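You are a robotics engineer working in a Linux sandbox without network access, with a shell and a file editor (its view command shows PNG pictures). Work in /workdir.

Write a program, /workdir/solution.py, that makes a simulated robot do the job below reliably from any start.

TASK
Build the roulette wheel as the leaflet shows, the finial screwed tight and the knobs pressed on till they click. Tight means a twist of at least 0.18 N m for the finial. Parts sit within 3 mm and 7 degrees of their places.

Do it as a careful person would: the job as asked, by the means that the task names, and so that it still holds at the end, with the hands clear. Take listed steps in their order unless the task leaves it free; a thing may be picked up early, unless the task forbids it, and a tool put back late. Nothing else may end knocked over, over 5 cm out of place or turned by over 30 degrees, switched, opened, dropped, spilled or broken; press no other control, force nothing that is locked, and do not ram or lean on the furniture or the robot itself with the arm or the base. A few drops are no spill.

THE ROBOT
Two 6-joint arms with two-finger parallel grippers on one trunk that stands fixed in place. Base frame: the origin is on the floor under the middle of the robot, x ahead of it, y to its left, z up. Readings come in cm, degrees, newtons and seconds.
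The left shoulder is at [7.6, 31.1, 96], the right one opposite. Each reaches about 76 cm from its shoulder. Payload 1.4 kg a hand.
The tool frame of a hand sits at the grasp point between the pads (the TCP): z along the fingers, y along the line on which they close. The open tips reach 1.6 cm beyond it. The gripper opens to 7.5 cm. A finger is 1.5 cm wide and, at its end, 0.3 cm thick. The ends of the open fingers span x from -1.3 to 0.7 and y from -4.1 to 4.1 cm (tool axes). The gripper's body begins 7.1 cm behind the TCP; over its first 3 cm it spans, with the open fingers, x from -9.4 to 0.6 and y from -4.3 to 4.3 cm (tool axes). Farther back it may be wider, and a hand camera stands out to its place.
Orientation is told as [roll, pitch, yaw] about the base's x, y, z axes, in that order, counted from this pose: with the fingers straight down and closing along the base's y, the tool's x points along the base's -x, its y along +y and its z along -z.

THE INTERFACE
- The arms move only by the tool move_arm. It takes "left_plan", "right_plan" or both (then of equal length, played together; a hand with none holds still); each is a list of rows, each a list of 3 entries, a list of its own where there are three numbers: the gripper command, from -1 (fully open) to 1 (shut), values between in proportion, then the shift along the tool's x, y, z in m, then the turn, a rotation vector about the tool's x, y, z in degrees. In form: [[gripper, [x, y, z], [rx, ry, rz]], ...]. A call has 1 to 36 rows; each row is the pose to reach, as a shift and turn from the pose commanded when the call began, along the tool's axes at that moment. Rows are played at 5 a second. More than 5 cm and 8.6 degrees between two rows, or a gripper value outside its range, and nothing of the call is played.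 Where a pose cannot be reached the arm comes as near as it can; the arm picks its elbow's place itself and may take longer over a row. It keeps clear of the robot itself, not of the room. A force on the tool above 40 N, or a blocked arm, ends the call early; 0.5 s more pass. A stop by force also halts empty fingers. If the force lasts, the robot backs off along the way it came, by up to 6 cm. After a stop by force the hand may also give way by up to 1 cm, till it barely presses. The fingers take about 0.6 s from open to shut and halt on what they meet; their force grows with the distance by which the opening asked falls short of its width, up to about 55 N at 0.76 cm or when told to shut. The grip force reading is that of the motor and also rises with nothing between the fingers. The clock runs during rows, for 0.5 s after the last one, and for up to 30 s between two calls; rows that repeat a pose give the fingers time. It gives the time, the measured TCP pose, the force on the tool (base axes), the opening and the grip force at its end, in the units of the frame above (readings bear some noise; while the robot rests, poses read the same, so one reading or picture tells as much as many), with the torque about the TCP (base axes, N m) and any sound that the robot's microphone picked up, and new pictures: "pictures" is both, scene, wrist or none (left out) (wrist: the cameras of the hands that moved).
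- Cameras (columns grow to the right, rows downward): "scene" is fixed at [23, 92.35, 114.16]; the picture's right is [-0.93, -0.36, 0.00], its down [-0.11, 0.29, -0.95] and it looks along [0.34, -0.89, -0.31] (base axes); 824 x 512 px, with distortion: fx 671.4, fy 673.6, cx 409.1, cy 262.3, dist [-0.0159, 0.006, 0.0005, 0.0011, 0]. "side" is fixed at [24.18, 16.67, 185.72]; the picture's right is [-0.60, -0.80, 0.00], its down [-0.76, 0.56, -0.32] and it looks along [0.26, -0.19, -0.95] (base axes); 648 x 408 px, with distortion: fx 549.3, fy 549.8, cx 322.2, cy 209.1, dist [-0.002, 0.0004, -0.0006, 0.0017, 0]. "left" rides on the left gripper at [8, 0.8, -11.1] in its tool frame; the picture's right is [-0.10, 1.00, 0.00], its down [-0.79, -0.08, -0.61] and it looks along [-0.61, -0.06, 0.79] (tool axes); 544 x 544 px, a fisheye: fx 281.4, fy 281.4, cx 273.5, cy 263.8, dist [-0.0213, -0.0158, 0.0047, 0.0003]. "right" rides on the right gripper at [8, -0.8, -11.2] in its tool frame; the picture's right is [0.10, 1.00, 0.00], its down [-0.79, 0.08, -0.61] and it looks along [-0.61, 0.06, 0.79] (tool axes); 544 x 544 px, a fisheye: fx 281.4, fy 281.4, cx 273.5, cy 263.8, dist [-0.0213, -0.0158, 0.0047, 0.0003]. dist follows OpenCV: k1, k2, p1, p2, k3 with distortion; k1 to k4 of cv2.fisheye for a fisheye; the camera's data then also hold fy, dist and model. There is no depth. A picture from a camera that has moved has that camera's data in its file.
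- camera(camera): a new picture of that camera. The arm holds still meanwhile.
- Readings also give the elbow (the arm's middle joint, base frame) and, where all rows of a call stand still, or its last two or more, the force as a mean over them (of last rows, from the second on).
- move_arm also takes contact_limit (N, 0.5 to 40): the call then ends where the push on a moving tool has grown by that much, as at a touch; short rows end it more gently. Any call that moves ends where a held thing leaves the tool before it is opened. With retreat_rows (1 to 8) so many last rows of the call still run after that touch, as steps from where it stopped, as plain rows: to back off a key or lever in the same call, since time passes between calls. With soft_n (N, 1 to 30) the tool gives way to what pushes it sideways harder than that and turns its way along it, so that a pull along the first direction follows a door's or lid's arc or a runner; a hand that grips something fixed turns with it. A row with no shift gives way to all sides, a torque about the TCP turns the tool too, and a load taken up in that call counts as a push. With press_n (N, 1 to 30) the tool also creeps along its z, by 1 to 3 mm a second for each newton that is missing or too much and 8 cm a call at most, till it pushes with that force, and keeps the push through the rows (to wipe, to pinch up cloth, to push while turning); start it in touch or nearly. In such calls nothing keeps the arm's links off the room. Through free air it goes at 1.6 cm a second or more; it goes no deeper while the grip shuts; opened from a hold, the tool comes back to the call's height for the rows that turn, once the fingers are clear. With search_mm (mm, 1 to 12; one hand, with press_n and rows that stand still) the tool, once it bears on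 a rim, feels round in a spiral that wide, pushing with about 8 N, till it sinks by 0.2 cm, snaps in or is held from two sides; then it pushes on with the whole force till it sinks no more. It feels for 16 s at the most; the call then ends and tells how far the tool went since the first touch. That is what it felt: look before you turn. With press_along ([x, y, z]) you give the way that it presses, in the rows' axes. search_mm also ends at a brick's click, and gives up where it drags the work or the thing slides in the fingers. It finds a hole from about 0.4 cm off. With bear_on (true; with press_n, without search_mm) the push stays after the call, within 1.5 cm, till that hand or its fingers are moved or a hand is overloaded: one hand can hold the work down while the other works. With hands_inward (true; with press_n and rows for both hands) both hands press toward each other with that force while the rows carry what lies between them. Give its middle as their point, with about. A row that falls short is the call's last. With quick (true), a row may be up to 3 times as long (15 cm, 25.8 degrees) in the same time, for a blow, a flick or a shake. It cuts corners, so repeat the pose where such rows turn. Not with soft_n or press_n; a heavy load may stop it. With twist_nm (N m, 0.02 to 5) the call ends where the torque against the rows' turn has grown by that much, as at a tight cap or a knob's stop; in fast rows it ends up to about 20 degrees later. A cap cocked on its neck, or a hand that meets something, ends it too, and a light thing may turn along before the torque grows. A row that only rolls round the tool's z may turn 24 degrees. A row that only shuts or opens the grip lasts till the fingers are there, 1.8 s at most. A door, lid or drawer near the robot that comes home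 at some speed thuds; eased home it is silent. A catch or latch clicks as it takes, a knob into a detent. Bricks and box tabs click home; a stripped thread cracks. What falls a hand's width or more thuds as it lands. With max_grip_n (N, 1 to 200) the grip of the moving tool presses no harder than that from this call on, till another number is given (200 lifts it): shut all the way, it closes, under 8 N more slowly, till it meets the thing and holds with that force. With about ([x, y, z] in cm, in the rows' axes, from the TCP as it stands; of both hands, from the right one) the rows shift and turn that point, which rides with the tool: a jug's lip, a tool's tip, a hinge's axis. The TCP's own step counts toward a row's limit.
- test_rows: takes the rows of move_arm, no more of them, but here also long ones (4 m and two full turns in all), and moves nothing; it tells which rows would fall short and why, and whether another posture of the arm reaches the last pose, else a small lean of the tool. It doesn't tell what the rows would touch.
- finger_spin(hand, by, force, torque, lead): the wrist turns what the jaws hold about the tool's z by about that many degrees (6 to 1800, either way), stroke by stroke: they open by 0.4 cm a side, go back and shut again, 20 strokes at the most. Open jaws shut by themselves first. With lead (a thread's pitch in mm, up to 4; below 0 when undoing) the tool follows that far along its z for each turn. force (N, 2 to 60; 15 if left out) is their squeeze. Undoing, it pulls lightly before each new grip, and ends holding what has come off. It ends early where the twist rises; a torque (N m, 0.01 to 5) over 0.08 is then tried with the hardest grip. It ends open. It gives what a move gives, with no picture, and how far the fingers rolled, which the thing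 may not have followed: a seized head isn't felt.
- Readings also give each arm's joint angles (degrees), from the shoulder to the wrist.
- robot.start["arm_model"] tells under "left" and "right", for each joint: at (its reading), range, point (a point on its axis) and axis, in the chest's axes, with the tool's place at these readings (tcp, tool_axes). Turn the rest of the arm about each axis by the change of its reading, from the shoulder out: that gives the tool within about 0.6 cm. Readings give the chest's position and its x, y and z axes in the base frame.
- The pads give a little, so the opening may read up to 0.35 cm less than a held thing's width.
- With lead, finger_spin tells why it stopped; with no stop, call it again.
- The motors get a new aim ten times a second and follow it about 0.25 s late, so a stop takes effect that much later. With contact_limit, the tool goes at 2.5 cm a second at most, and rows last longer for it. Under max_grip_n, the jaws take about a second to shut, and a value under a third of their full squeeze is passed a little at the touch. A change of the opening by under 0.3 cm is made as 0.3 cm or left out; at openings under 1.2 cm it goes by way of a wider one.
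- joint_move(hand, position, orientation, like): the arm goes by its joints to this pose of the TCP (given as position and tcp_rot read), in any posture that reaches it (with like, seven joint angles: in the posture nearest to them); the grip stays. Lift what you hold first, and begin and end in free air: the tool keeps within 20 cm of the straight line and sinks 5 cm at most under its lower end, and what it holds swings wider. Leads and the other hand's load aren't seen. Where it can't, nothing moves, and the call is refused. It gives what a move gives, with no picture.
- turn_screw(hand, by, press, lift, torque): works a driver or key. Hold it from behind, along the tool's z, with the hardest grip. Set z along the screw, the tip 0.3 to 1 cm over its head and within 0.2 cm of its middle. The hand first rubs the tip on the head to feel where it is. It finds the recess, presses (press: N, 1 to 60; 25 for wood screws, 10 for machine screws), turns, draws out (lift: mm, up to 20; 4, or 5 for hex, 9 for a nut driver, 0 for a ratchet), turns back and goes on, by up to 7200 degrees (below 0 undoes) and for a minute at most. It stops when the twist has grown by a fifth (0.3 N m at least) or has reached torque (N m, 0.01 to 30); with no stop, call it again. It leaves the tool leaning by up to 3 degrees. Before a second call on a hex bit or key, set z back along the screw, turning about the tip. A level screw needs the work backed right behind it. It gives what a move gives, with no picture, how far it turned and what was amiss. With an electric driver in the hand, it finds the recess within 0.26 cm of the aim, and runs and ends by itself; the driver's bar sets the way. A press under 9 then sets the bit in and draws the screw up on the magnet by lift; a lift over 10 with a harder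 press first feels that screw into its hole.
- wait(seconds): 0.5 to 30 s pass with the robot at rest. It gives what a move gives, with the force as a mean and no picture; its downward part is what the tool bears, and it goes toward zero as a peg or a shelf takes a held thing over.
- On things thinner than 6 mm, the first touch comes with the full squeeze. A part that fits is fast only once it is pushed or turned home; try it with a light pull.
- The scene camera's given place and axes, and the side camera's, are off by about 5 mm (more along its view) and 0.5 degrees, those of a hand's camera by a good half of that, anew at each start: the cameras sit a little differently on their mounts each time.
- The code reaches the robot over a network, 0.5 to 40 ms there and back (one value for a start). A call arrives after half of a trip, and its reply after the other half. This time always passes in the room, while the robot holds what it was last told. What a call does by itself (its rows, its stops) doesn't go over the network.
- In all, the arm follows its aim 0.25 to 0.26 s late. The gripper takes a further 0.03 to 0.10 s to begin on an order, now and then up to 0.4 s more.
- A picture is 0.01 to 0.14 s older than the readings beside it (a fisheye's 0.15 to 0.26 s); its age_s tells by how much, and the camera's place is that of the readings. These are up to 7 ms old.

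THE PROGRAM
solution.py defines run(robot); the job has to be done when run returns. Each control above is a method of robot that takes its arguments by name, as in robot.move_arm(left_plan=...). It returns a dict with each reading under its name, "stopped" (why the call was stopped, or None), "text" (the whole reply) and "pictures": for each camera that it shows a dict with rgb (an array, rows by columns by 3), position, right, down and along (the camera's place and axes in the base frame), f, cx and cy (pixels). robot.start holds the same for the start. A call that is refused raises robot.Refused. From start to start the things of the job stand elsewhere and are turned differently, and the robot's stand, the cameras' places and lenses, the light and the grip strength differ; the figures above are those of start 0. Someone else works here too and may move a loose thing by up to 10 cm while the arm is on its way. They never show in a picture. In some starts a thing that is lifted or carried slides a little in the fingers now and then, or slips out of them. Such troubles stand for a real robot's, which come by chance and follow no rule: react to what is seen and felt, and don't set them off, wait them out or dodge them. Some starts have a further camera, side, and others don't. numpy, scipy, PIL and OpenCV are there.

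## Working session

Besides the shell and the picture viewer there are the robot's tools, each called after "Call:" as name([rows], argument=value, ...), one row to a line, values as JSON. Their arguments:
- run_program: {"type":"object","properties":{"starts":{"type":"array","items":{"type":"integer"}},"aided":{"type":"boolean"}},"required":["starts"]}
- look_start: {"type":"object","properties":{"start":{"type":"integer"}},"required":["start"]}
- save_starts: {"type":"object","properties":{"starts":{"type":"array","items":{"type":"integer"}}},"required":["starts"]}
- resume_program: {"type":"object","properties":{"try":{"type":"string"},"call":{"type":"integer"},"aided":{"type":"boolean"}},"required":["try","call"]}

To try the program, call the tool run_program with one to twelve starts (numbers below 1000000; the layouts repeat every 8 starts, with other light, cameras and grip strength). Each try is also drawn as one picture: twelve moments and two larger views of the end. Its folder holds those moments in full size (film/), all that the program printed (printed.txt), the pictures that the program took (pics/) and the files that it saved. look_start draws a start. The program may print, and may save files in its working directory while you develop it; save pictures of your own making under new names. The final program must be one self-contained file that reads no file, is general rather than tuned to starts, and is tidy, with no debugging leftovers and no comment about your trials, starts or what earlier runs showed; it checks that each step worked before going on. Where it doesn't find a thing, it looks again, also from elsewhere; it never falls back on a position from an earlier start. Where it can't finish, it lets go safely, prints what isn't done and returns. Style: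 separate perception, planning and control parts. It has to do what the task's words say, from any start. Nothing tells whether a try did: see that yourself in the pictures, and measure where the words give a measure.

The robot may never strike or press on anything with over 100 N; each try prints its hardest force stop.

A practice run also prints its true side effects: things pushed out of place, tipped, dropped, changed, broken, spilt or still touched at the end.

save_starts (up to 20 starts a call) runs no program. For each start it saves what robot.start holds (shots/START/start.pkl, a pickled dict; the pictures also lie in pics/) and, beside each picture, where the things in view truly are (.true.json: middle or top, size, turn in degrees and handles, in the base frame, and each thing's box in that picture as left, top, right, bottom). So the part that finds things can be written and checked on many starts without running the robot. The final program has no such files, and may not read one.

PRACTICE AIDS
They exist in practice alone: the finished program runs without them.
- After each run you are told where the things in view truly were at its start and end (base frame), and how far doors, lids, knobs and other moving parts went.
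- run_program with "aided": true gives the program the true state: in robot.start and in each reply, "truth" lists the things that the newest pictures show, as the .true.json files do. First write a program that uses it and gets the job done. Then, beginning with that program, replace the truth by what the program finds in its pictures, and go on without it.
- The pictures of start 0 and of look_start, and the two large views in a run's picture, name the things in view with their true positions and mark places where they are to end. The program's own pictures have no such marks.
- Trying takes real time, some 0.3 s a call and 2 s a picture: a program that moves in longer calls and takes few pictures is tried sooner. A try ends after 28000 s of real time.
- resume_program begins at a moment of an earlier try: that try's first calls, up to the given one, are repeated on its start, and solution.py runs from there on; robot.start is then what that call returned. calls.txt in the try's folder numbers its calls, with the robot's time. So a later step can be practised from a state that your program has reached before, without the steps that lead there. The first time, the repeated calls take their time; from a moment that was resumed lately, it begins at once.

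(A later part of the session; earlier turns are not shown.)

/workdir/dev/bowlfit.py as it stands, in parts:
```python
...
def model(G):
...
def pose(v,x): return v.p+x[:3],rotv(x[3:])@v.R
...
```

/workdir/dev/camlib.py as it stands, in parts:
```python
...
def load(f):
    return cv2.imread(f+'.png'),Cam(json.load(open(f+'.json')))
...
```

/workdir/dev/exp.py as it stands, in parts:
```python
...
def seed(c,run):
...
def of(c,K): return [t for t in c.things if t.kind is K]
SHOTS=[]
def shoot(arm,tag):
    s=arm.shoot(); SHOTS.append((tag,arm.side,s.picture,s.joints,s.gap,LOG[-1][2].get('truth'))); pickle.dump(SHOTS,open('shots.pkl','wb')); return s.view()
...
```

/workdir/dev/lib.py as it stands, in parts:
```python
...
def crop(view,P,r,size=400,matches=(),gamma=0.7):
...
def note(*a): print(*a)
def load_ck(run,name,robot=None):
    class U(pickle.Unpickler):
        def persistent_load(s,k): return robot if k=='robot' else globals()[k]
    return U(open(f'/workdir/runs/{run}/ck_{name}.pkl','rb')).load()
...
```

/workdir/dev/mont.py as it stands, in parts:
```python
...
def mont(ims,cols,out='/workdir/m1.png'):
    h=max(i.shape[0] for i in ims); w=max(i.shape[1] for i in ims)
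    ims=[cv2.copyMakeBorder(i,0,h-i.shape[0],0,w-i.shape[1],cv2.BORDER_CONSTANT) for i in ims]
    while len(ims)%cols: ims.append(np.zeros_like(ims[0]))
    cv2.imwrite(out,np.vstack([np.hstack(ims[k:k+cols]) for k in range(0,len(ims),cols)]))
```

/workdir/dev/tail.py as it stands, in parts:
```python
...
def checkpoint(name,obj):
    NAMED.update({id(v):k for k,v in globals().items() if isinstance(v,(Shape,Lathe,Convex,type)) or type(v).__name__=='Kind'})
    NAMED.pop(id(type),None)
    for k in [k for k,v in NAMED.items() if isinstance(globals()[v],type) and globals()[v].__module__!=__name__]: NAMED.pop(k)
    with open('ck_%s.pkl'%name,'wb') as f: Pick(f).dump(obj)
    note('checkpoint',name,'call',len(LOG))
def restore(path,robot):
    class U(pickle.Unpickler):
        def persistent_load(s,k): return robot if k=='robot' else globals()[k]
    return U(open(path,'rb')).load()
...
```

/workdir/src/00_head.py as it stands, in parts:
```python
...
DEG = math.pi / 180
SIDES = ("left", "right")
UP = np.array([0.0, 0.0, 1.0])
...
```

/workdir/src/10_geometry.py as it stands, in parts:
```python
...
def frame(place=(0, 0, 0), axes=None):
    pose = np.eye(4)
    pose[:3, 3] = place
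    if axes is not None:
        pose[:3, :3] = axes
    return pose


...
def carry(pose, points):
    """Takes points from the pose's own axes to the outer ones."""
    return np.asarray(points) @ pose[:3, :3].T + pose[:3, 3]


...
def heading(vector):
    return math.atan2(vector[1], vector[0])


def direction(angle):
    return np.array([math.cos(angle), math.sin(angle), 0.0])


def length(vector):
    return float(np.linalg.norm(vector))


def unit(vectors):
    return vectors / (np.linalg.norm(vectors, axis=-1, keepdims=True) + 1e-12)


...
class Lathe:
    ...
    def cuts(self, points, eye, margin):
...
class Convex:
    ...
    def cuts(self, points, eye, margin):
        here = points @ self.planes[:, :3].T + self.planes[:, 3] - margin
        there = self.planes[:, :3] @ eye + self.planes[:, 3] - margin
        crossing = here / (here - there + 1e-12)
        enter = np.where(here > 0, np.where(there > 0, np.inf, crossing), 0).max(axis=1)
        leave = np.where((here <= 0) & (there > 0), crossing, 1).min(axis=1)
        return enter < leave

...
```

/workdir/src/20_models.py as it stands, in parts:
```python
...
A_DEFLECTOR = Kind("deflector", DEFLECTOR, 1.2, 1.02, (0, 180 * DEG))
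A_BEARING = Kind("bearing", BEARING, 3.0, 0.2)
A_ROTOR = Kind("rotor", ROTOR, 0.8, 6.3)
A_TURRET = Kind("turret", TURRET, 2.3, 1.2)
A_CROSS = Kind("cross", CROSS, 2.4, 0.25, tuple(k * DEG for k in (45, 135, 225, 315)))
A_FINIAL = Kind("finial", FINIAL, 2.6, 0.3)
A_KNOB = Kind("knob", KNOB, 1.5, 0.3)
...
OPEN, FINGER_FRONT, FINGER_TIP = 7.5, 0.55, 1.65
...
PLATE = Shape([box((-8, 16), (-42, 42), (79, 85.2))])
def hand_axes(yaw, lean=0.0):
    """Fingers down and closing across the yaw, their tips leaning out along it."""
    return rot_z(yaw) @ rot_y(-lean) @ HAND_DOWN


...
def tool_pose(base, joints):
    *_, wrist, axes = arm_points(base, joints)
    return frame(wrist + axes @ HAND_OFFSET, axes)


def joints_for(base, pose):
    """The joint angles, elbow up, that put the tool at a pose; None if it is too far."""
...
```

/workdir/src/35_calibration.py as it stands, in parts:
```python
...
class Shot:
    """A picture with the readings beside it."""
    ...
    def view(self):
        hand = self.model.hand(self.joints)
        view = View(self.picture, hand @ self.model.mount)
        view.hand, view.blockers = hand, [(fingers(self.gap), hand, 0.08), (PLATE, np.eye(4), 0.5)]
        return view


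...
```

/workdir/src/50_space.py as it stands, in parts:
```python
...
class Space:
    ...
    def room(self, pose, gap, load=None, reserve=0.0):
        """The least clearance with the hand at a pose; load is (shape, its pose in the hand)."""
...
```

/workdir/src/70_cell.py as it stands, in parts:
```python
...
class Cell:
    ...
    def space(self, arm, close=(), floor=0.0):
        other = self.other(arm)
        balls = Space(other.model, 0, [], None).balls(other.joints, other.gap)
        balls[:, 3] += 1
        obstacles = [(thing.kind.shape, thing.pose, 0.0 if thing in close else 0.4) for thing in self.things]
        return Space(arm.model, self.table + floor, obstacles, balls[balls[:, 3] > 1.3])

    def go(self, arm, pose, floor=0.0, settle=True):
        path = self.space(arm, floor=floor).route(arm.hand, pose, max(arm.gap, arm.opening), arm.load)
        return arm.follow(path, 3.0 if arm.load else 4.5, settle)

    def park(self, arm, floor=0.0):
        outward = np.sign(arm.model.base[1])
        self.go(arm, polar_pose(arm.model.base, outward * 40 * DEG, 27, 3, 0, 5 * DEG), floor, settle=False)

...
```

```bash
cd /workdir; cat src/60_arm.py src/70_cell.py dev/build.sh dev/tail.py dev/exp.py dev/lib.py dev/ba.py dev/ba_finger.py
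```

```text
# ======================================================================================
# Control
# ======================================================================================

SHAKE = np.array([0.6, 1.7, -1.5, 0.9, 0.6, 0.5]) * DEG


def reading_of(reply, side):
    turn = Rotation.from_euler("xyz", reply[side + "_tcp_rot"], degrees=True).as_matrix()
    return frame(reply[side + "_position"], turn @ HAND_DOWN)


def camera_of(picture):
    left, _, right = np.linalg.svd(np.array([picture["right"], picture["down"], picture["along"]], float).T)
    return frame(picture["position"], left @ right)


class Arm:
    """Moves one hand to true poses. Friction in the joints is shaken out by a fading quiver."""

    def __init__(self, robot, side):
        self.robot, self.side, self.reply = robot, side, robot.start
        self.aim = reading_of(self.reply, side)
        base = np.array(self.reply["chest position"], float) + (6, 30 if side == "left" else -30, 0)
        self.model = ArmModel(base, inverse(self.aim) @ camera_of(self.reply["pictures"][side]))
        self.opening = OPEN
        self.lag = np.zeros(6)
        self.load = None

    @property
    def joints(self):
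        return joints_for(self.model.base, reading_of(self.reply, self.side))

    @property
    def hand(self):
        return self.model.hand(self.joints)

    @property
    def gap(self):
        return self.reply[self.side + "_finger_gap"]

    @property
    def force(self):
        return np.array(self.reply.get(self.side + "_mean force", self.reply[self.side + "_force"]))

    def aim_for(self, pose):
        joints = self.model.joints(pose)
        if joints is None:
            raise Trouble("a place is out of reach")
        return joints + self.lag

    def play(self, aims, **options):
        """Plays rows of joint angles; gives False if the robot stopped short."""
        poses = [self.aim]
        for joints in aims:
            poses += line_between(poses[-1], tool_pose(self.model.base, joints), 4.9, 8.4 * DEG)
        for first in range(1, len(poses), 36):
            batch = poses[first:first + 36]
            steps = [inverse(self.aim) @ pose for pose in batch]
            rows = [[1 - 2 * self.opening / OPEN, (step[:3, 3] / 100).tolist(),
                     (rotation_vector(step[:3, :3]) / DEG).tolist()] for step in steps]
            self.reply = self.robot.move_arm(**{self.side + "_plan": rows}, **options)
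            self.aim = batch[-1]
            if self.reply["stopped"]:
                self.aim = tool_pose(self.model.base, self.joints + self.lag)
                return False
        return True

    def follow(self, path, speed=4.0, settle=False):
        """Runs along a dense path at so many cm a row, starting and ending gently."""
        aims = np.array([joints_for(self.model.base, self.aim)] + [self.aim_for(pose) for pose in path])
        poses = [self.hand] + path
        steps = [step_between(a, b) for a, b in zip(poses, poses[1:])]
        rows = np.cumsum([0] + [max(length(step[:3]) / speed, length(step[3:]) / (7.5 * DEG), 1e-6) for step in steps])
        count = math.ceil(rows[-1]) + 1
        paces = np.minimum(1, 0.5 * np.minimum(np.arange(1, count + 1), np.arange(count, 0, -1)))
        times = np.cumsum(paces) / paces.sum() * rows[-1]
        aims = list(np.array([np.interp(times, rows, column) for column in aims.T]).T)
        done = self.play(aims + (quiver([aims[-1]] * 10, 1.0, 0.0) if settle else [aims[-1]]))
        if done and settle:
            self.lag = aims[-1] - self.joints
        return done

    def settle(self, pose, within=0.05):
        """Brings the hand, in free air, exactly to a nearby pose."""
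        for _ in range(3):
            if not self.follow(line_between(self.hand, pose), 1.5, settle=True):
                return False
            if length(self.hand[:3, 3] - pose[:3, 3]) < within:
                break
        return True

    def set_grip(self, opening, **options):
        self.opening = opening
        return self.play([joints_for(self.model.base, self.aim)] * 2, **options)

    def shoot(self):
        picture = self.robot.camera(camera=self.side)["pictures"][self.side]
        return Shot(self.model, picture, self.joints, self.gap)


def quiver(aims, first, last):
    """Adds to rows of joint angles a to-and-fro whose strength runs from first to last."""
    strengths = np.linspace(first, last, len(aims))
    return [aim + SHAKE * strength * (-1) ** k for k, (aim, strength) in enumerate(zip(aims, strengths))]
@dataclass(eq=False)
class Thing:
    kind: Kind
    pose: np.ndarray


class Cell:
    """The two arms and what is known of the table and the things on it."""

    def __init__(self, robot):
        self.robot = robot
        self.arms = [Arm(robot, side) for side in SIDES]
        self.table, self.bowl, self.things = -np.inf, None, []
        self.overview = []

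    def other(self, arm):
        return self.arms[1 - self.arms.index(arm)]

    def space(self, arm, close=(), floor=0.0):
        other = self.other(arm)
        balls = Space(other.model, 0, [], None).balls(other.joints, other.gap)
        balls[:, 3] += 1
        obstacles = [(thing.kind.shape, thing.pose, 0.0 if thing in close else 0.4) for thing in self.things]
        return Space(arm.model, self.table + floor, obstacles, balls[balls[:, 3] > 1.3])

    def go(self, arm, pose, floor=0.0, settle=True):
        path = self.space(arm, floor=floor).route(arm.hand, pose, max(arm.gap, arm.opening), arm.load)
        return arm.follow(path, 3.0 if arm.load else 4.5, settle)

    def park(self, arm, floor=0.0):
        outward = np.sign(arm.model.base[1])
        self.go(arm, polar_pose(arm.model.base, outward * 40 * DEG, 27, 3, 0, 5 * DEG), floor, settle=False)

    def survey(self):
        """Looks over the table with both hands and learns the arms' errors from the bowl."""
        shots = []
        for arm in self.arms:
            for pose, opening in zip(survey_poses(arm.model.base), itertools.cycle((OPEN, 5.5, 3.5))):
                arm.opening = opening
                self.go(arm, pose)
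                shots.append(arm.shoot())
            arm.opening = OPEN
            self.park(arm)
            arm.model.sight_fingers([shot for shot in shots if shot.model is arm.model])
        self.overview = list(shots)
        sightings = [sighting for sighting in map(sight_bowl, shots) if sighting]
        if not sightings:
            raise Trouble("the bowl is nowhere to be seen")
        self.learn(sightings)
        for arm in self.arms:
            for pose in calibration_poses(self.space(arm, floor=11), shots[0], self.bowl.pose, 6):
                self.go(arm, pose, floor=11)
                shot = arm.shoot()
                self.overview.append(shot)
                sightings += filter(None, [sight_bowl(shot, self.bowl.pose)])
            self.park(arm, floor=11)
        self.learn(sightings)

    def learn(self, sightings):
        result = calibrate_allowing_a_move(sightings)
        for model, errors in result.errors.items():
            model.errors = errors
        self.bowl = Thing(A_BOWL, result.bowls[-1])
        self.table, self.things = self.bowl.pose[2, 3], [self.bowl]
        note("learn", len(sightings), result.cost, np.round(result.misfits, 1), self.bowl.pose[:3, 3], yaw_of(self.bowl.pose) / DEG, len(result.bowls))
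#!/bin/bash
# usage: build.sh < main code   (dev build)
cd /workdir; (for f in src/*.py; do cat $f; echo; echo; done; cat dev/tail.py; cat) > solution.py; python -m py_compile solution.py

# ---------------- dev harness ----------------
import pickle, os, time, traceback, copy
np.set_printoptions(precision=2,suppress=True,linewidth=200)
LOG=[]; NOTES=[]; T0=time.time()
def note(*a):
    s=' '.join(('%.2f'%x if isinstance(x,float) else str(x)) for x in a); NOTES.append('[%d %.0fs] '%(len(LOG),time.time()-T0)+s)
    with open('notes.txt','a') as f: f.write(NOTES[-1]+'\n')
class Recorder:
    def __init__(s,robot): s._r=robot; s.start=robot.start; s.Refused=robot.Refused
    def __getattr__(s,name):
        if name.startswith('_'): raise AttributeError(name)
        f=getattr(s._r,name)
        def call(**kw):
            try: rep=f(**kw)
            except s.Refused as e: note('REFUSED',e,[np.r_[np.array(r[1])*100,r[2]] for r in (kw.get('right_plan') or kw.get('left_plan') or [])[:7]]); raise
            LOG.append((name,kw,{k:v for k,v in rep.items() if k not in('scene','side','left','right')}))
            if rep.get('stopped'): note('STOPPED',name,rep['stopped'])
            return rep
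        return call
def truth(name):
    for _,_,rep in LOG[::-1]:
        t=[t for t in rep.get('truth') or [] if name in t['name']]
        if t: return t
    return []
class Pick(pickle.Pickler):
    def persistent_id(s,o):
        if isinstance(o,Recorder): return 'robot'
        return NAMED.get(id(o))
NAMED={}
def checkpoint(name,obj):
    NAMED.update({id(v):k for k,v in globals().items() if isinstance(v,(Shape,Lathe,Convex,type)) or type(v).__name__=='Kind'})
    NAMED.pop(id(type),None)
    for k in [k for k,v in NAMED.items() if isinstance(globals()[v],type) and globals()[v].__module__!=__name__]: NAMED.pop(k)
    with open('ck_%s.pkl'%name,'wb') as f: Pick(f).dump(obj)
    note('checkpoint',name,'call',len(LOG))
def restore(path,robot):
    class U(pickle.Unpickler):
        def persistent_load(s,k): return robot if k=='robot' else globals()[k]
    return U(open(path,'rb')).load()
def run(robot):
    r=Recorder(robot)
    try: main(r)
    except Exception: note(traceback.format_exc()); print(traceback.format_exc()[-600:])
    finally: pickle.dump((robot.start,LOG),open('log.pkl','wb'))
# experiment helpers
KINDS={'bearing':A_BEARING,'rotor':A_ROTOR,'turret':A_TURRET,'cross':A_CROSS,'deflector':A_DEFLECTOR,'finial':A_FINIAL,'knob':A_KNOB}
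def tpose(t): return upright([*t['centre'][:2],t['foot_top_z'][0]],t['yaw']*DEG)
def seed(c,run):
    c.bowl.kind=A_BOWL
    st,log=pickle.load(open(f'../{run}/log.pkl','rb')); T=st['truth']; b=tpose([t for t in T if 'bowl' in t['name']][0])
    b=upright(b[:3,3],yaw_of(c.bowl.pose)+wrapped(yaw_of(b)-yaw_of(c.bowl.pose),90*DEG)); c.fix=c.bowl.pose@inverse(b)
    for t in T:
        for k,K in KINDS.items():
            if k in t['name'].split()[-1]: c.things.append(Thing(K,c.fix@tpose(t)))
    d=[t.pose for t in c.things if t.kind is A_DEFLECTOR]; m=np.mean([p[:3,3] for p in d],0); m[2]=c.table
    c.things.append(Thing(A_TRAY,upright(m,yaw_of(d[0]))))
def of(c,K): return [t for t in c.things if t.kind is K]
SHOTS=[]
def shoot(arm,tag):
    s=arm.shoot(); SHOTS.append((tag,arm.side,s.picture,s.joints,s.gap,LOG[-1][2].get('truth'))); pickle.dump(SHOTS,open('shots.pkl','wb')); return s.view()
def tr(c,name,near):
    L=truth(name)
    if not L: return None
    t=min(L,key=lambda t:length(carry(c.fix,t['centre'])-near)); return t['centre'],t['yaw'],t['tilt'],t['foot_top_z']
def xpick(c,arm,t,yaw,lean):
    K=t.kind; arm.opening=K.opening; top=K.shape.corners[:,2].max()-K.tip_height
    for h,d in((min(top,2)+3,.5),(min(top,2)+.5,.2)):
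        g=raised(grasp_pose(K,t.pose,yaw,lean),h)
        if d>.3: c.go(arm,g)
        else: arm.settle(g)
        v=shoot(arm,'pre'+K.name); m=locate(v,K.shape,t.pose,spread(d,.12,.4*DEG,3*DEG)); note('see',K.name,m.score,m.share,step_between(t.pose,m.pose)*[1,1,1,57,57,57])
        if K.grip_turns: yaw+=wrapped(yaw_of(m.pose)-yaw_of(t.pose))
        t.pose=upright(m.pose[:3,3],yaw_of(m.pose))
    arm.settle(grasp_pose(K,t.pose,yaw,lean)); shoot(arm,'at'+K.name); arm.set_grip(0); held=inverse(arm.hand)@t.pose
    note('closed',arm.gap,arm.reply[arm.side+'_grasp_force'],arm.force)
    held=xheld(arm,K,held,'closed'); c.things.remove(t)
    arm.follow(line_between(arm.hand,raised(arm.hand,3)),1.5,True); held=xheld(arm,K,held,'lifted'); arm.load=(K.shape,held); note('force',arm.force,tr(c,K.name,arm.hand[:3,3]))
    return held
def xheld(arm,K,held,tag,v=None):
    v=v or shoot(arm,tag+K.name); e=v.hand@held; m=locate(v,K.shape,e,spread_in(v.hand[:3,:3],[.1,.1,.1,1*DEG,2*DEG,1*DEG])); new=inverse(v.hand)@m.pose
    note('held',tag,m.score,m.share,new[:3,3],step_between(held,new)*[1,1,1,57,57,57]); return new
def xbowl(c,v,bl=()):
    m=fit_bowl(v,c.bowl.pose,spread(.3,.2,.4*DEG,1*DEG),bl); note('bowl',m.score,m.share,step_between(c.bowl.pose,m.pose)*[1,1,1,57,57,57]); return m.pose
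def descend(arm,pose,depth,n=10,s=(.8,.5)):
    arm.play(quiver([arm.aim_for(raised(pose,-depth*k/n)) for k in range(1,n+1)],*s)+quiver([arm.aim_for(raised(pose,-depth))]*5,s[1],0))
    return arm.hand[:3,3]-pose[:3,3]
"""loads src modules into one namespace for dev scripts"""
import glob,os,pickle,sys,time
for _f in sorted(glob.glob('/workdir/src/*.py')): exec(compile(open(_f).read(),_f,'exec'),globals())
np.set_printoptions(precision=2,suppress=True,linewidth=200)
from mont import mont
def crop(view,P,r,size=400,matches=(),gamma=0.7):
    u=view.project(np.array(P,float)); h=2*r*281/length(view.eye-P); s=size/h
    M=np.array([[s,0,size/2-s*u[0]],[0,s,size/2-s*u[1]]])
    im=cv2.warpAffine((255*(view.rgb[:,:,::-1]/255.)**gamma).astype(np.uint8),M,(size,size),flags=cv2.INTER_CUBIC)
    for m in matches:
        if m.outline is None: continue
        px=view.project(carry(m.pose,m.outline.rows[:,:3])) @M[:,:2].T+M[:,2]
        for p,w in zip(px,m.weights): cv2.circle(im,tuple(np.round(p*8).astype(int)),12,(0,0,255) if w>.4 else (255,0,0),-1,cv2.LINE_AA,3)
        cv2.putText(im,'%.2f'%m.score,(2,14),0,.5,(255,255,255))
    return im
BASES={'left':np.array([6,30,96.]),'right':np.array([6,-30,96.])}
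def read_pose_(rep,side): return frame(rep[side+'_position'],Rotation.from_euler('xyz',rep[side+'_tcp_rot'],degrees=True).as_matrix()@HAND_DOWN)
def cam_pose_(pic):
    u,_,vt=np.linalg.svd(np.array([pic['right'],pic['down'],pic['along']],float).T); return frame(pic['position'],u@vt)
def logpics(run,tag=None): return [e for e in pickle.load(open(f'/workdir/runs/{run}/log.pkl','rb')) if e['kind']=='pic' and (tag is None or e['tag']==tag)]
import traceback
def note(*a): print(*a)
def load_ck(run,name,robot=None):
    class U(pickle.Unpickler):
        def persistent_load(s,k): return robot if k=='robot' else globals()[k]
    return U(open(f'/workdir/runs/{run}/ck_{name}.pkl','rb')).load()
def load_log(run): return pickle.load(open(f'/workdir/runs/{run}/log.pkl','rb'))
class ReplayEnd(Exception): pass
class Replay:
    class Refused(Exception): pass
    def __init__(s,run,at=0):
        s.start,s.log=load_log(run); s.i=at
    def __getattr__(s,name):
        if name.startswith('_'): raise AttributeError(name)
        def call(**kw):
            if s.i>=len(s.log) or s.log[s.i][0]!=name: raise ReplayEnd((s.i,name))
            s.i+=1; return s.log[s.i-1][2]
        return call
import json
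KINDS={'bowl':A_BOWL,'bearing':A_BEARING,'rotor':A_ROTOR,'turret':A_TURRET,'cross':A_CROSS,'deflector':A_DEFLECTOR,'finial':A_FINIAL,'knob':A_KNOB}
def tpose(t): return upright([*t['centre'][:2],t['foot_top_z'][0]],t['yaw']*DEG)
def true_things(k):
    seen={}
    for f in glob.glob(f'/workdir/shots/{k}/pics/*.true.json')+glob.glob(f'/workdir/shots/{k}/*.true.json'):
        j=json.load(open(f)); j=j if isinstance(j,list) else [v for v in j.values() if isinstance(v,list)][0]
        for t in j: seen[(t['name'],tuple(t['centre']))]=t
    T=[Thing(KINDS[t['name'].split()[-1]],tpose(t)) for t in seen.values()]
    d=[t.pose for t in T if t.kind is A_DEFLECTOR]; m=np.mean([p[:3,3] for p in d],0); m[2]=74
    return T+[Thing(A_TRAY,upright(m,yaw_of(d[0])))]
def ideal(side): return ArmModel(BASES[side],frame((8,.8 if side=='left' else -.8,-11.1)))
from lib import *
from scipy.spatial import cKDTree
def ba(build,params,sig,obs,groups,own,iters=5,verbose=True):
    """obs: dict(view,group,arg,blockers); groups: name->[pose,doubt]; own: per-view doubt; sig: prior sigma per param"""
    keys=[k for k in params if sig.get(k,sig['*'])>0]; p0=dict(params); P=dict(params); G=list(groups); exp={g:groups[g][0].copy() for g in G}
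    Wo=np.linalg.inv(own)
    for it in range(iters):
        n=len(keys)+6*len(G); H=np.zeros((n,n)); b=np.zeros(n); cache={}; M=[]
        for o in obs:
            a=o.get('arg')
            if a not in cache: cache[a]=[build(P,a)]+[build({**P,k:P[k]+2e-3},a) for k in keys]
            S=cache[a]; v=o['view']; T=groups[o['group']][0]; bl=o.get('blockers',())
            if it==0 or 'T' not in o: m=locate(v,S[0],T,own+groups[o['group']][1],bl,o.get('yaws',(0.,)))
            else: m=refine(v,S[0],o['T'],own*(4 if it<2 else 1),bl,T,(3,2))
            M.append(m)
            if m.outline is None or m.score<o.get('min',.3): continue
            o['T']=m.pose; ol=m.outline; eye=localise(ol.pose,v.eye); sp=3.0*length(v.eye-ol.pose[:3,3])/v.focal[0]
            sl=np.einsum('nk,nkj->nj',ol.normals,ol.slopes()); Jp=[]
            for s in S[1:]:
                r=s.edges(eye,sp); key=lambda r:np.c_[r[:,:3],r[:,3:6]*.05]; d,i=cKDTree(key(r)).query(key(ol.rows)); dP=(r[i,:3]-ol.rows[:,:3])*(d<0.02)[:,None]/2e-3
                Jp.append((sl[:,:3]*(dP@ol.pose[:3,:3].T)).sum(1))
            # errors = Jp dp + sl (dg + u), u own; pose offset of outline from group
            e=m.errors+sl@step_between(T,ol.pose); W=m.weights/0.5**2*0.5
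            J=np.c_[np.array(Jp).T.reshape(len(sl),-1),sl]; A=(sl.T*W)@sl+Wo; B=(J.T*W)@sl
            g=len(keys)+6*G.index(o['group']); idx=np.r_[np.arange(len(keys)),g+np.arange(6)]
            H[np.ix_(idx,idx)]+=(J.T*W)@J-B@np.linalg.solve(A,B.T); b[idx]+=J.T@(W*e)-B@np.linalg.solve(A,sl.T@(W*e))
        for j,k in enumerate(keys): w=1/sig.get(k,sig['*'])**2; H[j,j]+=w; b[j]+=w*(p0[k]-P[k])
        for j,g in enumerate(G):
            s=slice(len(keys)+6*j,len(keys)+6*j+6); w=np.linalg.inv(groups[g][1]); H[s,s]+=w; b[s]+=w@step_between(groups[g][0],exp[g])
        d=np.linalg.solve(H,b); sd=np.sqrt(np.diag(np.linalg.inv(H)))
        for j,k in enumerate(keys): P[k]+=d[j]
        for j,g in enumerate(G): groups[g][0]=nudged(groups[g][0],d[len(keys)+6*j:][:6])
    if verbose:
        print('score',np.round([m.score for m in M],2)); print(', '.join('%s=%.3f'%(k,P[k])+('' if k not in keys or sd[keys.index(k)]<.02 else '?') for k in P))
    return P,M
from ba import *
ZS=[1.5,0.3,-0.8,-1.6,-2.8,-4.4]
class FL:
    def __init__(s,P,gap): s.P=P; s.gap=gap
    def edges(s,eye,sp):
        P=s.P; found=[]
        for side in(-1,1):
            inner=side*(s.gap/2+P['in']); back=[(P['xb'],side*(s.gap/2+P['t%d'%i]),z) for i,z in enumerate(ZS)]
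            found+=[line_edge(a,b,sp) for a,b in zip(back,back[1:])]
            found.append(line_edge((P['s0'],inner,1.4),(P['s1'],inner,-1.7),sp))
            found.append(line_edge((P['x'],inner,1.0),(P['x'],inner,-4.0),sp))
            found.append(line_edge((P['x'],inner+side*.02,P['tip']),(P['x'],inner+side*.22,P['tip']),0.05))
            found.append(line_edge((.45,inner,P['tip2']),(-.5,inner,P['tip2']),0.25))
        return np.vstack(found)
P=dict(x=.55,xb=.55,tip=1.65,tip2=1.65,s0=-.8,s1=-3.56,**{'in':.03},**{'t%d'%i:t for i,t in enumerate([.35,.56,.77,1.05,1.55,2.2])})
obs=[];groups={}
def add(pic,rep,side,g):
    m=inverse(read_pose_(rep,side))@cam_pose_(pic); obs.append(dict(view=View(pic,m),group=g,arg=rep[side+'_finger_gap'])); groups[g]=[np.eye(4),spread(.35,.35,.3*DEG,.3*DEG)]
for e in logpics('007_start18','finger'):
    if e['rep'][e['side']+'_finger_gap']>2.5: add(e['pic'],e['rep'],e['side'],'18'+e['side'])
for run in('009_start19','009_start20'):
    for e in logpics(run)[::30]: add(e['pic'],e['rep'],'right',run)
for k in range(16):
    s=pickle.load(open(f'../shots/{k}/start.pkl','rb'))
    for side in SIDES: add(s['pictures'][side],s,side,f'{k}{side}')
P,M=ba(FL,P,{'*':.1},obs,groups,spread(.005,.005,.02*DEG,.02*DEG),6)
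X=np.array([step_between(np.eye(4),g[0])*[1,1,1,57,57,57] for g in groups.values()]); print(X.mean(0),X.std(0)); print(X[:8])
mont([crop(obs[k]['view'],carry(M[k].pose,[0,s*obs[k]['arg']/2,1.]),1.5,300,[M[k]]) for k in(0,7,12,20) for s in(-1,1)],4)
```

View /workdir/start0/pics/000_scene.png

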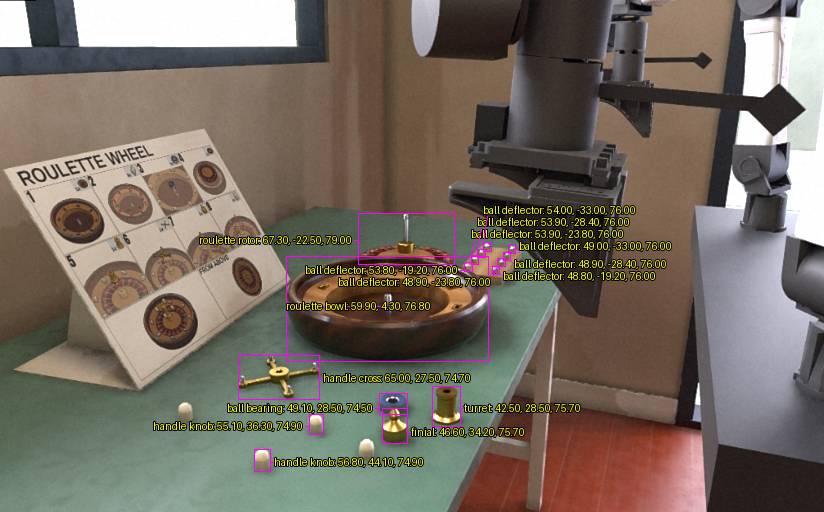

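```bash
cd /workdir; ls runs; ls runs/012_start18 runs/016*; cat runs/016*/notes.txt; tail -30 solution.py; python - <<'E'
import json,glob
for f in sorted(glob.glob('shots/2/**/*.true.json',recursive=True))[:1]:
    j=json.load(open(f)); print(f); 
    for t in (j if isinstance(j,list) else [v for v in j.values() if isinstance(v,list)][0]): print(t)
E
```

```text
002_start2
003_start2
004_start10
005_start2
006_start18
007_start18
008_start18
009_start19
009_start20
010_start18
011_start18
011_start24
012_start18
012_start24
013_start18
014_start18
015_start18
016_start18
runs/012_start18:
calls.txt
ck_survey.pkl
film
film.png
log.pkl
notes.txt
pics
printed.txt
solution.py

runs/016_start18:
calls.txt
film
film.png
log.pkl
notes.txt
pics
printed.txt
shots.pkl
solution.py
[7 6s] (1, 1, 1, 1, 1, 1) 10 [-0.06 -0.06 -0.16] [0.06 0.06 0.06]
[13 10s] (1, 1, -1, 1, 1, 1) 10 [-0.08 -0.05 -0.08] [0.04 0.02 0.11]
[19 14s] (1, 1, 1, -1, 1, 1) 10 [-0.08 -0.06 -0.11] [0.03 0.04 0.12]
[25 18s] (1, 1, -1, 1, 1, 1) 6 [-0.08 -0.1  -0.1 ] [0.03 0.05 0.17]
[31 22s] (1, 1.5, -1.5, 1, 1, 1) 10 [-0.09 -0.06 -0.09] [0.03 0.04 0.05]
[34 25s] see deflector 0.84 1.00 [-0.06 -0.33  0.12 -0.08  0.09  0.36]
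[38 29s] see deflector 0.84 1.00 [ 0.06  0.06  0.17 -0.19  0.13 -0.28]
[43 33s] closed 1.07 53.70 [-0.03 -0.32  0.92]
[44 34s] held closed 0.88 0.81 [ 0.26 -0.01  2.77] [ 0.02  0.16 -0.02  0.73 -1.98 -0.22]
[46 36s] held lifted 0.81 0.83 [ 0.25 -0.01  2.75] [-0.01 -0.   -0.02  0.19 -0.6  -0.15]
[46 36s] force [ 1.3 -1.   0.2] ([27.9, -52.1, 78.9], -100.0, 3, [77.9, 79.9])
[48 39s] held hover 0.93 0.81 [ 0.26 -0.02  2.76] [ 0.01 -0.01  0.01  0.17  0.09  0.53]
[48 39s] bowl 0.87 0.48 [ 0.07 -0.12  0.09 -0.18  0.43  0.03]
[52 44s] OFF (0, 0.2) [ 0.21 -0.05 -0.33] [-0.4  0.7  4.8] 1.07 ([42.2, -38.5, 78.9], -46.0, 1, [77.9, 79.9])
[56 49s] held hover 0.91 0.81 [ 0.26 -0.03  2.76] [-0.   -0.01 -0.    0.31 -0.12  0.19]
[56 49s] bowl 0.87 0.44 [ 0.08 -0.14  0.1  -0.23  0.32 -0.  ]
[59 53s] OFF (0, -0.2) [ 0.21 -0.04 -0.91] [-2.2  0.8  1.5] 1.07 ([41.9, -38.7, 78.3], -46.0, 1, [77.3, 79.3])
[63 57s] held hover 0.94 0.81 [ 0.26 -0.03  2.76] [ 0.   -0.    0.    0.1   0.   -0.05]
[63 58s] bowl 0.88 0.45 [ 0.07 -0.1   0.09 -0.17  0.41 -0.02]
[65 60s] OFF (0.2, 0) [ 0.25 -0.04 -0.33] [-1.5  0.   3.7] 1.07 ([42.2, -38.7, 78.9], -46.0, 1, [77.9, 79.9])
[69 65s] held hover 0.93 0.81 [ 0.27 -0.04  2.76] [ 0.   -0.    0.    0.08  0.1   0.01]
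[69 65s] bowl 0.88 0.45 [ 0.08 -0.13  0.1  -0.25  0.38 -0.06]
[73 70s] OFF (-0.2, 0) [ 0.19 -0.14 -0.53] [-1.6  0.1  2.1] 1.07 ([41.9, -38.6, 78.7], -46.0, 0, [77.7, 79.7])
[76 73s] held hover 0.88 0.81 [ 0.27 -0.04  2.76] [ 0.   -0.   -0.01  0.03  0.05  0.04]
[76 73s] bowl 0.89 0.45 [ 0.08 -0.11  0.08 -0.22  0.39 -0.09]
[80 78s] OFF (0, 0.3) [ 0.11 -0.04 -0.33] [ 2.2 -1.2  5.5] 1.07 ([42.1, -38.4, 78.9], -45.0, 1, [77.9, 79.9])
[84 82s] held hover 0.91 0.81 [ 0.27 -0.04  2.75] [ 0.   -0.   -0.   -0.01  0.13  0.03]
[84 82s] bowl 0.88 0.44 [ 0.08 -0.17  0.09 -0.21  0.33 -0.01]
[86 84s] OFF (0, -0.3) [ 0.24 -0.   -0.5 ] [-3.3  0.3  2.3] 1.07 ([41.9, -38.7, 78.7], -46.0, 1, [77.7, 79.7])
[90 89s] held hover 0.89 0.81 [ 0.27 -0.05  2.75] [ 0.   -0.   -0.01  0.08 -0.07 -0.05]
[90 89s] bowl 0.88 0.45 [ 0.09 -0.1   0.08 -0.31  0.43 -0.  ]
[94 94s] OFF (0.3, 0) [ 0.32 -0.11 -0.34] [ 0.8 -0.2  3.6] 1.07 ([42.4, -38.8, 78.9], -46.0, 1, [77.9, 79.9])
[98 98s] held hover 0.90 0.81 [ 0.28 -0.05  2.75] [ 0.01  0.    0.   -0.01  0.18  0.1 ]
[98 98s] bowl 0.87 0.45 [ 0.07 -0.15  0.07 -0.23  0.42  0.05]
[101 102s] OFF (-0.3, 0) [ 0.25 -0.15 -0.49] [-0.5 -0.5  1.6] 1.07 ([41.9, -38.6, 78.7], -45.0, 1, [77.7, 79.7])
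[105 106s] held hover 0.90 0.81 [ 0.28 -0.05  2.76] [-0.   -0.    0.01 -0.07  0.18 -0.19]
[105 106s] bowl 0.85 0.44 [ 0.08 -0.15  0.09 -0.41  0.45 -0.03]
[109 111s] OFF (0, 0) [ 0.08 -0.08 -1.18] [ 1.6 -0.1  0.3] 1.07 ([41.9, -38.6, 78.0], -46.0, 1, [77.0, 79.0])
[110 113s] push [ 0.08 -0.06 -1.27] [0.  0.4 8.5] ([41.9, -38.6, 78.0], -46.0, 1, [77.0, 79.0]) time: 413.8
left_position: [25.18, 46.96, 98.04]
left_tcp_ro dict_keys(['stopped', 'text', 'time', 'left_position', 'left_tcp_rot', 'left_force', 'left_ft_torque', 'left_finger_gap', 'left_grasp_force', 'left_joint angles', 'left_elbow', 'right_position', 'right_tcp_rot', 'right_force', 'right_ft_torque', 'right_finger_gap', 'right_grasp_force', 'right_joint angles', 'right_elbow', "right joints allow a turn about the tool's z of", 'chest position', 'chest axes', 'truth', 'pictures'])
[118 120s] ([41.9, -38.6, 78.0], -46.0, 0, [77.0, 78.9])
def xbowl(c,v,bl=()):
    m=fit_bowl(v,c.bowl.pose,spread(.3,.2,.4*DEG,1*DEG),bl); note('bowl',m.score,m.share,step_between(c.bowl.pose,m.pose)*[1,1,1,57,57,57]); return m.pose
def descend(arm,pose,depth,n=10,s=(.8,.5)):
    arm.play(quiver([arm.aim_for(raised(pose,-depth*k/n)) for k in range(1,n+1)],*s)+quiver([arm.aim_for(raised(pose,-depth))]*5,s[1],0))
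    return arm.hand[:3,3]-pose[:3,3]
def main(robot):
    c=restore('../012_start18/ck_survey.pkl',robot); seed(c,'012_start18'); arm=c.arms[1]
    for a in c.arms: a.aim=tool_pose(a.model.base,joints_for(a.model.base,a.aim))
    rng=np.random.default_rng(0); S0=np.abs(SHAKE.copy())
    for P in (polar_pose(arm.model.base,.5,49,-4,0,.4),):
      c.go(arm,P)
      for sg,n in(((1,1,1,1,1,1),10),((1,1,-1,1,1,1),10),((1,1,1,-1,1,1),10),((1,1,-1,1,1,1),6),((1,1.5,-1.5,1,1,1),10)):
        SHAKE[:]=S0*sg; E=[]
        for k in range(6):
            q=arm.model.joints(shifted(P,rng.normal(size=3)*.5)); arm.play([q]+quiver([q]*n,1,0)); E.append(arm.hand[:3,3]-arm.model.hand(q)[:3,3])
        note(sg,n,np.mean(E,0),np.std(E,0))
    SHAKE[:]=S0*(1,1,-1,1,1,1); c.park(arm)
    t=of(c,A_DEFLECTOR)[4]; held=xpick(c,arm,t,yaw_of(t.pose)+math.pi*(abs(yaw_of(t.pose)+.7)>1.6),5*DEG)
    seat=raised(SLOTS[7],0); 
    for flip in(0,math.pi):
        S=seat@upright((0,0,0),flip); H=c.bowl.pose@S@inverse(held)
        if abs(hand_yaw(H))<1.6: break
    c.go(arm,raised(H,1.5))
    for k,off in enumerate([(0,.2),(0,-.2),(.2,0),(-.2,0),(0,.3),(0,-.3),(.3,0),(-.3,0),(0,0)]):
        v=shoot(arm,'hover'); held=xheld(arm,A_DEFLECTOR,held,'hover',v); B=xbowl(c,v,[(DEFLECTOR,v.hand@held,.05)])
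        H=raised(B@S@frame((*off,0))@inverse(held),.3); arm.settle(H); 
        d=descend(arm,H,1.4); note('OFF',off,d,arm.force,arm.gap,tr(c,'deflector',H[:3,3]))
        if k<8: arm.settle(raised(H,.5))
    d=descend(arm,H,3); note('push',d,arm.force,tr(c,'deflector',H[:3,3]),arm.reply['text'][:60],arm.reply.keys())
    arm.settle(raised(H,-1.1)); arm.set_grip(2.6); shoot(arm,'released'); arm.settle(raised(H,2)); shoot(arm,'after'); note(tr(c,'deflector',H[:3,3]))
shots/2/pics/000_left.true.json
{'name': 'roulette bowl', 'centre': [34.1, -30.6, 76.8], 'size': [30.3, 30.3, 5.7], 'yaw': -91.0, 'tilt': 0, 'foot_top_z': [74.0, 79.7], 'box': [21, 106, 199, 305]}
{'name': 'ball bearing', 'centre': [17.6, -7.5, 74.5], 'size': [3.0, 3.0, 1.0], 'yaw': -86.0, 'tilt': 0, 'foot_top_z': [74.0, 75.0], 'box': [206, 59, 239, 87]}
{'name': 'roulette rotor', 'centre': [42.3, -59.8, 79.0], 'size': [18.1, 18.1, 10.1], 'yaw': -89.0, 'tilt': 0, 'foot_top_z': [74.0, 84.1], 'box': [10, 226, 66, 301]}
{'name': 'turret', 'centre': [28.1, -7.8, 75.7], 'size': [3.0, 3.0, 3.4], 'yaw': -94.0, 'tilt': 0, 'foot_top_z': [74.0, 77.4], 'box': [220, 139, 247, 171]}
{'name': 'handle cross', 'centre': [43.6, -6.9, 74.7], 'size': [10.4, 10.4, 1.4], 'yaw': -18.0, 'tilt': 0, 'foot_top_z': [74.0, 75.4], 'box': [224, 220, 291, 276]}
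{'name': 'ball deflector', 'centre': [22.8, -51.2, 76.0], 'size': [2.6, 1.2, 2.0], 'yaw': -100.0, 'tilt': 0, 'foot_top_z': [75.0, 76.9], 'box': [6, 183, 15, 194]}
{'name': 'ball deflector', 'centre': [22.0, -55.7, 76.0], 'size': [2.6, 1.2, 2.0], 'yaw': -100.0, 'tilt': 0, 'foot_top_z': [75.0, 76.9], 'box': [-5, 185, 5, 196]}
{'name': 'ball deflector', 'centre': [21.2, -60.3, 76.0], 'size': [2.6, 1.2, 2.0], 'yaw': -100.0, 'tilt': 0, 'foot_top_z': [75.0, 76.9], 'box': [-14, 188, -5, 198]}
{'name': 'ball deflector', 'centre': [20.4, -64.8, 76.0], 'size': [2.6, 1.2, 2.0], 'yaw': -100.0, 'tilt': 0, 'foot_top_z': [75.0, 76.9], 'box': [-21, 190, -14, 199]}
{'name': 'ball deflector', 'centre': [27.7, -52.1, 76.0], 'size': [2.6, 1.2, 2.0], 'yaw': -100.0, 'tilt': 0, 'foot_top_z': [75.0, 76.9], 'box': [13, 206, 23, 216]}
{'name': 'ball deflector', 'centre': [26.9, -56.6, 76.0], 'size': [2.6, 1.2, 2.0], 'yaw': -100.0, 'tilt': 0, 'foot_top_z': [75.0, 76.9], 'box': [3, 207, 11, 217]}
{'name': 'ball deflector', 'centre': [26.1, -61.2, 76.0], 'size': [2.6, 1.2, 2.0], 'yaw': -100.0, 'tilt': 0, 'foot_top_z': [75.0, 76.9], 'box': [-6, 208, 1, 217]}
{'name': 'ball deflector', 'centre': [25.3, -65.7, 76.0], 'size': [2.6, 1.2, 2.0], 'yaw': -100.0, 'tilt': 0, 'foot_top_z': [75.0, 76.9], 'box': [-15, 209, -7, 218]}
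{'name': 'finial', 'centre': [18.2, 0.9, 75.7], 'size': [2.6, 2.6, 3.4], 'yaw': -86.0, 'tilt': 0, 'foot_top_z': [74.0, 77.4], 'box': [285, 57, 311, 80]}
{'name': 'handle knob', 'centre': [26.8, -12.2, 74.9], 'size': [1.5, 1.5, 1.8], 'yaw': -75.0, 'tilt': 0, 'foot_top_z': [74.0, 75.8], 'box': [191, 141, 206, 157]}
{'name': 'handle knob', 'centre': [40.9, 8.2, 74.9], 'size': [1.5, 1.5, 1.8], 'yaw': -94.0, 'tilt': 0, 'foot_top_z': [74.0, 75.8], 'box': [353, 222, 364, 237]}
```

```bash
cd /workdir/dev; cat >> exp.py <<'E'
def close_poses(c,arm,t,n,lift=(2.5,6),aimh=1.0,rng=np.random.default_rng(1)):
    sp=c.space(arm); base=arm.model.base; out=[]
    top=t.kind.shape.corners[:,2].max()
    for _ in range(1500):
        yaw=heading(t.pose[:3,3]-base)+rng.uniform(-1.9,1.9); lean=rng.uniform(-.4,.8)
        P=frame(t.pose[:3,3]+(top+rng.uniform(*lift))*UP+np.r_[rng.normal(size=2)*1.0,0]-direction(yaw)*rng.uniform(0,3)*(1+lean),hand_axes(yaw,lean))
        if sp.room(P,OPEN,reserve=4*DEG)<.8: continue
        eye=carry(P,arm.model.mount[:3,3])
        if PLATE.cuts(t.pose[None,:3,3],eye,1.5)[0]: continue
        out.append((P,unit(eye-t.pose[:3,3])))
        if len(out)>60: break
    if not out: return []
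    D=np.array([d for _,d in out]); ch=[int(D[:,2].argmin())]
    while len(ch)<min(n,len(out)): ch.append(np.linalg.norm(D[:,None]-D[ch],axis=2).min(1).argmax())
    return sorted([out[k][0] for k in ch],key=hand_yaw)
def begin(robot):
    k='18' if robot.start['truth'] and [t for t in robot.start['truth'] if 'bowl' in t['name']][0]['centre'][0]<40 else '24'
    c=restore(f'../012_start{k}/ck_survey.pkl',robot); seed(c,f'012_start{k}')
    for a in c.arms: a.aim=tool_pose(a.model.base,joints_for(a.model.base,a.aim))
    return c,k
E
cat exp.py - <<'E' | ./build.sh
def main(robot):
    c,k=begin(robot)
    plan={'24':[(0,A_BEARING,6),(0,A_TURRET,6),(0,A_FINIAL,6),(0,A_KNOB,6),(0,A_CROSS,4),(1,A_DEFLECTOR,6),(1,A_ROTOR,2)],
          '18':[(1,A_TURRET,4),(1,A_KNOB,4),(1,A_CROSS,6),(1,A_DEFLECTOR,6),(1,A_ROTOR,7)]}[k]
    last=None
    for a,K,n in plan:
        arm=c.arms[a]
        if last is not None and last is not arm: c.park(last)
        last=arm
        t=min(of(c,K),key=lambda t:abs(length((t.pose[:3,3]-arm.model.base)[:2])-40))
        for P in close_poses(c,arm,t,n):
            try: c.go(arm,P)
            except Trouble as e: note(K.name,e); continue
            shoot(arm,K.name)
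        note(K.name,len(SHOTS))
    checkpoint('things',c)
E
```

```text
(no output)
```

Call:
resume_program(try="012_start24", call=48, aided=true)

```text
start 24: the program ran to its end; ended at 308 s after 77 calls; force stops 0; side effects: none; picture: runs/017_start24/film.png
truly, at the start (base frame, cm): roulette bowl middle [59.9, 4.3, 76.8], turned -91.0 degrees; ball bearing middle [49.1, 28.6, 74.5], turned -85.0 degrees; roulette rotor middle [67.3, -22.5, 79.0], turned -92.0 degrees; turret middle [42.5, 28.5, 75.7], turned -119.0 degrees; handle cross middle [65.0, 27.5, 74.7], turned -45.0 degrees; ball deflector middle [48.8, -19.2, 76.0], turned -89.0 degrees; ball deflector middle [48.9, -23.8, 76.0], turned -89.0 degrees; ball deflector middle [48.9, -28.4, 76.0], turned -89.0 degrees; ball deflector middle [49.0, -33.0, 76.0], turned -89.0 degrees; ball deflector middle [53.8, -19.2, 76.0], turned -89.0 degrees; ball deflector middle [53.9, -23.8, 76.0], turned -89.0 degrees; ball deflector middle [53.9, -28.4, 76.0], turned -89.0 degrees; ball deflector middle [54.0, -33.0, 76.0], turned -89.0 degrees; finial middle [46.6, 34.2, 75.7], turned -92.0 degrees; handle knob middle [55.0, 36.3, 74.9], turned -78.0 degrees; handle knob middle [56.8, 44.2, 74.9], turned -95.0 degrees
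truly, at the end (base frame, cm): roulette bowl middle [59.9, 4.3, 76.8], turned -91.0 degrees; ball bearing middle [49.1, 28.6, 74.5], turned -85.0 degrees; roulette rotor middle [67.3, -22.5, 79.0], turned -92.0 degrees; turret middle [42.5, 28.5, 75.7], turned -119.0 degrees; handle cross middle [65.0, 27.5, 74.7], turned -45.0 degrees; ball deflector middle [48.8, -19.2, 76.0], turned -89.0 degrees; ball deflector middle [48.9, -23.8, 76.0], turned -89.0 degrees; ball deflector middle [48.9, -28.4, 76.0], turned -89.0 degrees; ball deflector middle [49.0, -33.0, 76.0], turned -89.0 degrees; ball deflector middle [53.8, -19.2, 76.0], turned -89.0 degrees; ball deflector middle [53.9, -23.8, 76.0], turned -89.0 degrees; ball deflector middle [53.9, -28.4, 76.0], turned -89.0 degrees; ball deflector middle [54.0, -33.0, 76.0], turned -89.0 degrees; finial middle [46.6, 34.2, 75.7], turned -92.0 degrees; handle knob middle [55.0, 36.3, 74.9], turned -78.0 degrees; handle knob middle [56.8, 44.2, 74.9], turned -95.0 degrees
```

Call:
resume_program(try="012_start18", call=48, aided=true)

```text
start 18: the program ran to its end; ended at 270 s after 55 calls; force stops 0; side effects: none; picture: runs/018_start18/film.png
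truly, at the start (base frame, cm): roulette bowl middle [34.1, -30.6, 76.8], turned -91.0 degrees; ball bearing middle [17.6, -7.4, 74.5], turned -86.0 degrees; roulette rotor middle [42.3, -59.8, 79.0], turned -89.0 degrees; turret middle [28.1, -7.8, 75.7], turned -94.0 degrees; handle cross middle [43.6, -6.9, 74.7], turned -18.0 degrees; ball deflector middle [22.8, -51.2, 76.0], turned -100.0 degrees; ball deflector middle [22.0, -55.7, 76.0], turned -100.0 degrees; ball deflector middle [21.2, -60.3, 76.0], turned -100.0 degrees; ball deflector middle [20.4, -64.8, 76.0], turned -100.0 degrees; ball deflector middle [27.7, -52.1, 76.0], turned -100.0 degrees; ball deflector middle [26.9, -56.6, 76.0], turned -100.0 degrees; ball deflector middle [26.1, -61.1, 76.0], turned -100.0 degrees; ball deflector middle [25.3, -65.7, 76.0], turned -100.0 degrees; finial middle [18.2, 0.9, 75.7], turned -86.0 degrees; handle knob middle [26.8, -12.2, 74.9], turned -75.0 degrees; handle knob middle [40.9, 8.2, 74.9], turned -94.0 degrees
truly, at the end (base frame, cm): roulette bowl middle [34.1, -30.6, 76.8], turned -91.0 degrees; ball bearing middle [17.6, -7.4, 74.5], turned -86.0 degrees; roulette rotor middle [42.3, -59.8, 79.0], turned -89.0 degrees; turret middle [28.1, -7.8, 75.7], turned -94.0 degrees; handle cross middle [43.6, -6.9, 74.7], turned -18.0 degrees; ball deflector middle [22.8, -51.2, 76.0], turned -100.0 degrees; ball deflector middle [22.0, -55.7, 76.0], turned -100.0 degrees; ball deflector middle [21.2, -60.3, 76.0], turned -100.0 degrees; ball deflector middle [20.4, -64.8, 76.0], turned -100.0 degrees; ball deflector middle [27.7, -52.1, 76.0], turned -100.0 degrees; ball deflector middle [26.9, -56.6, 76.0], turned -100.0 degrees; ball deflector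 middle [26.1, -61.1, 76.0], turned -100.0 degrees; ball deflector middle [25.3, -65.7, 76.0], turned -100.0 degrees; finial middle [18.2, 0.9, 75.7], turned -86.0 degrees; handle knob middle [26.8, -12.2, 74.9], turned -75.0 degrees; handle knob middle [40.9, 8.2, 74.9], turned -94.0 degrees
```

```bash
cd /workdir/dev; cat ../runs/017*/notes.txt ../runs/018*/notes.txt; cat mont.py; cat > cu.py <<'E'
from ba import *
DATA={}
for run in('017_start24','018_start18'):
    c=load_ck(run,'things')
    for tag,side,pic,j,gap,tr in pickle.load(open(f'../runs/{run}/shots.pkl','rb')):
        arm=c.arms[SIDES.index(side)]; v=Shot(arm.model,pic,j,gap).view()
        t=min([t for t in c.things if t.kind.name==tag],key=lambda t:abs(length((t.pose[:3,3]-arm.model.base)[:2])-40))
        DATA.setdefault(tag,[]).append((run,v,t,c))
E
python - <<'E'
from cu import *
ims=[]
for tag,r in(('bearing',2.2),('turret',2.6),('finial',2.6),('knob',1.6)):
    for run,v,t,c in DATA[tag][:6]: ims.append(crop(v,t.pose[:3,3]+UP*t.kind.shape.corners[:,2].max()/2,r,300))
mont(ims,6)
E
```

```text
[12 49s] bearing 6
[25 63s] turret 12
[38 76s] finial 18
[51 90s] knob 24
[59 98s] cross 28
[73 112s] deflector 34
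[77 117s] rotor 36
[77 117s] checkpoint things call 77
[9 10s] turret 4
[11 13s] knob there is no free way for the arm
[15 17s] knob 7
[28 31s] cross 13
[41 45s] deflector 19
[55 59s] rotor 26
[55 59s] checkpoint things call 55
import cv2,numpy as np,sys
def mont(ims,cols,out='/workdir/m1.png'):
    h=max(i.shape[0] for i in ims); w=max(i.shape[1] for i in ims)
    ims=[cv2.copyMakeBorder(i,0,h-i.shape[0],0,w-i.shape[1],cv2.BORDER_CONSTANT) for i in ims]
    while len(ims)%cols: ims.append(np.zeros_like(ims[0]))
    cv2.imwrite(out,np.vstack([np.hstack(ims[k:k+cols]) for k in range(0,len(ims),cols)]))
```

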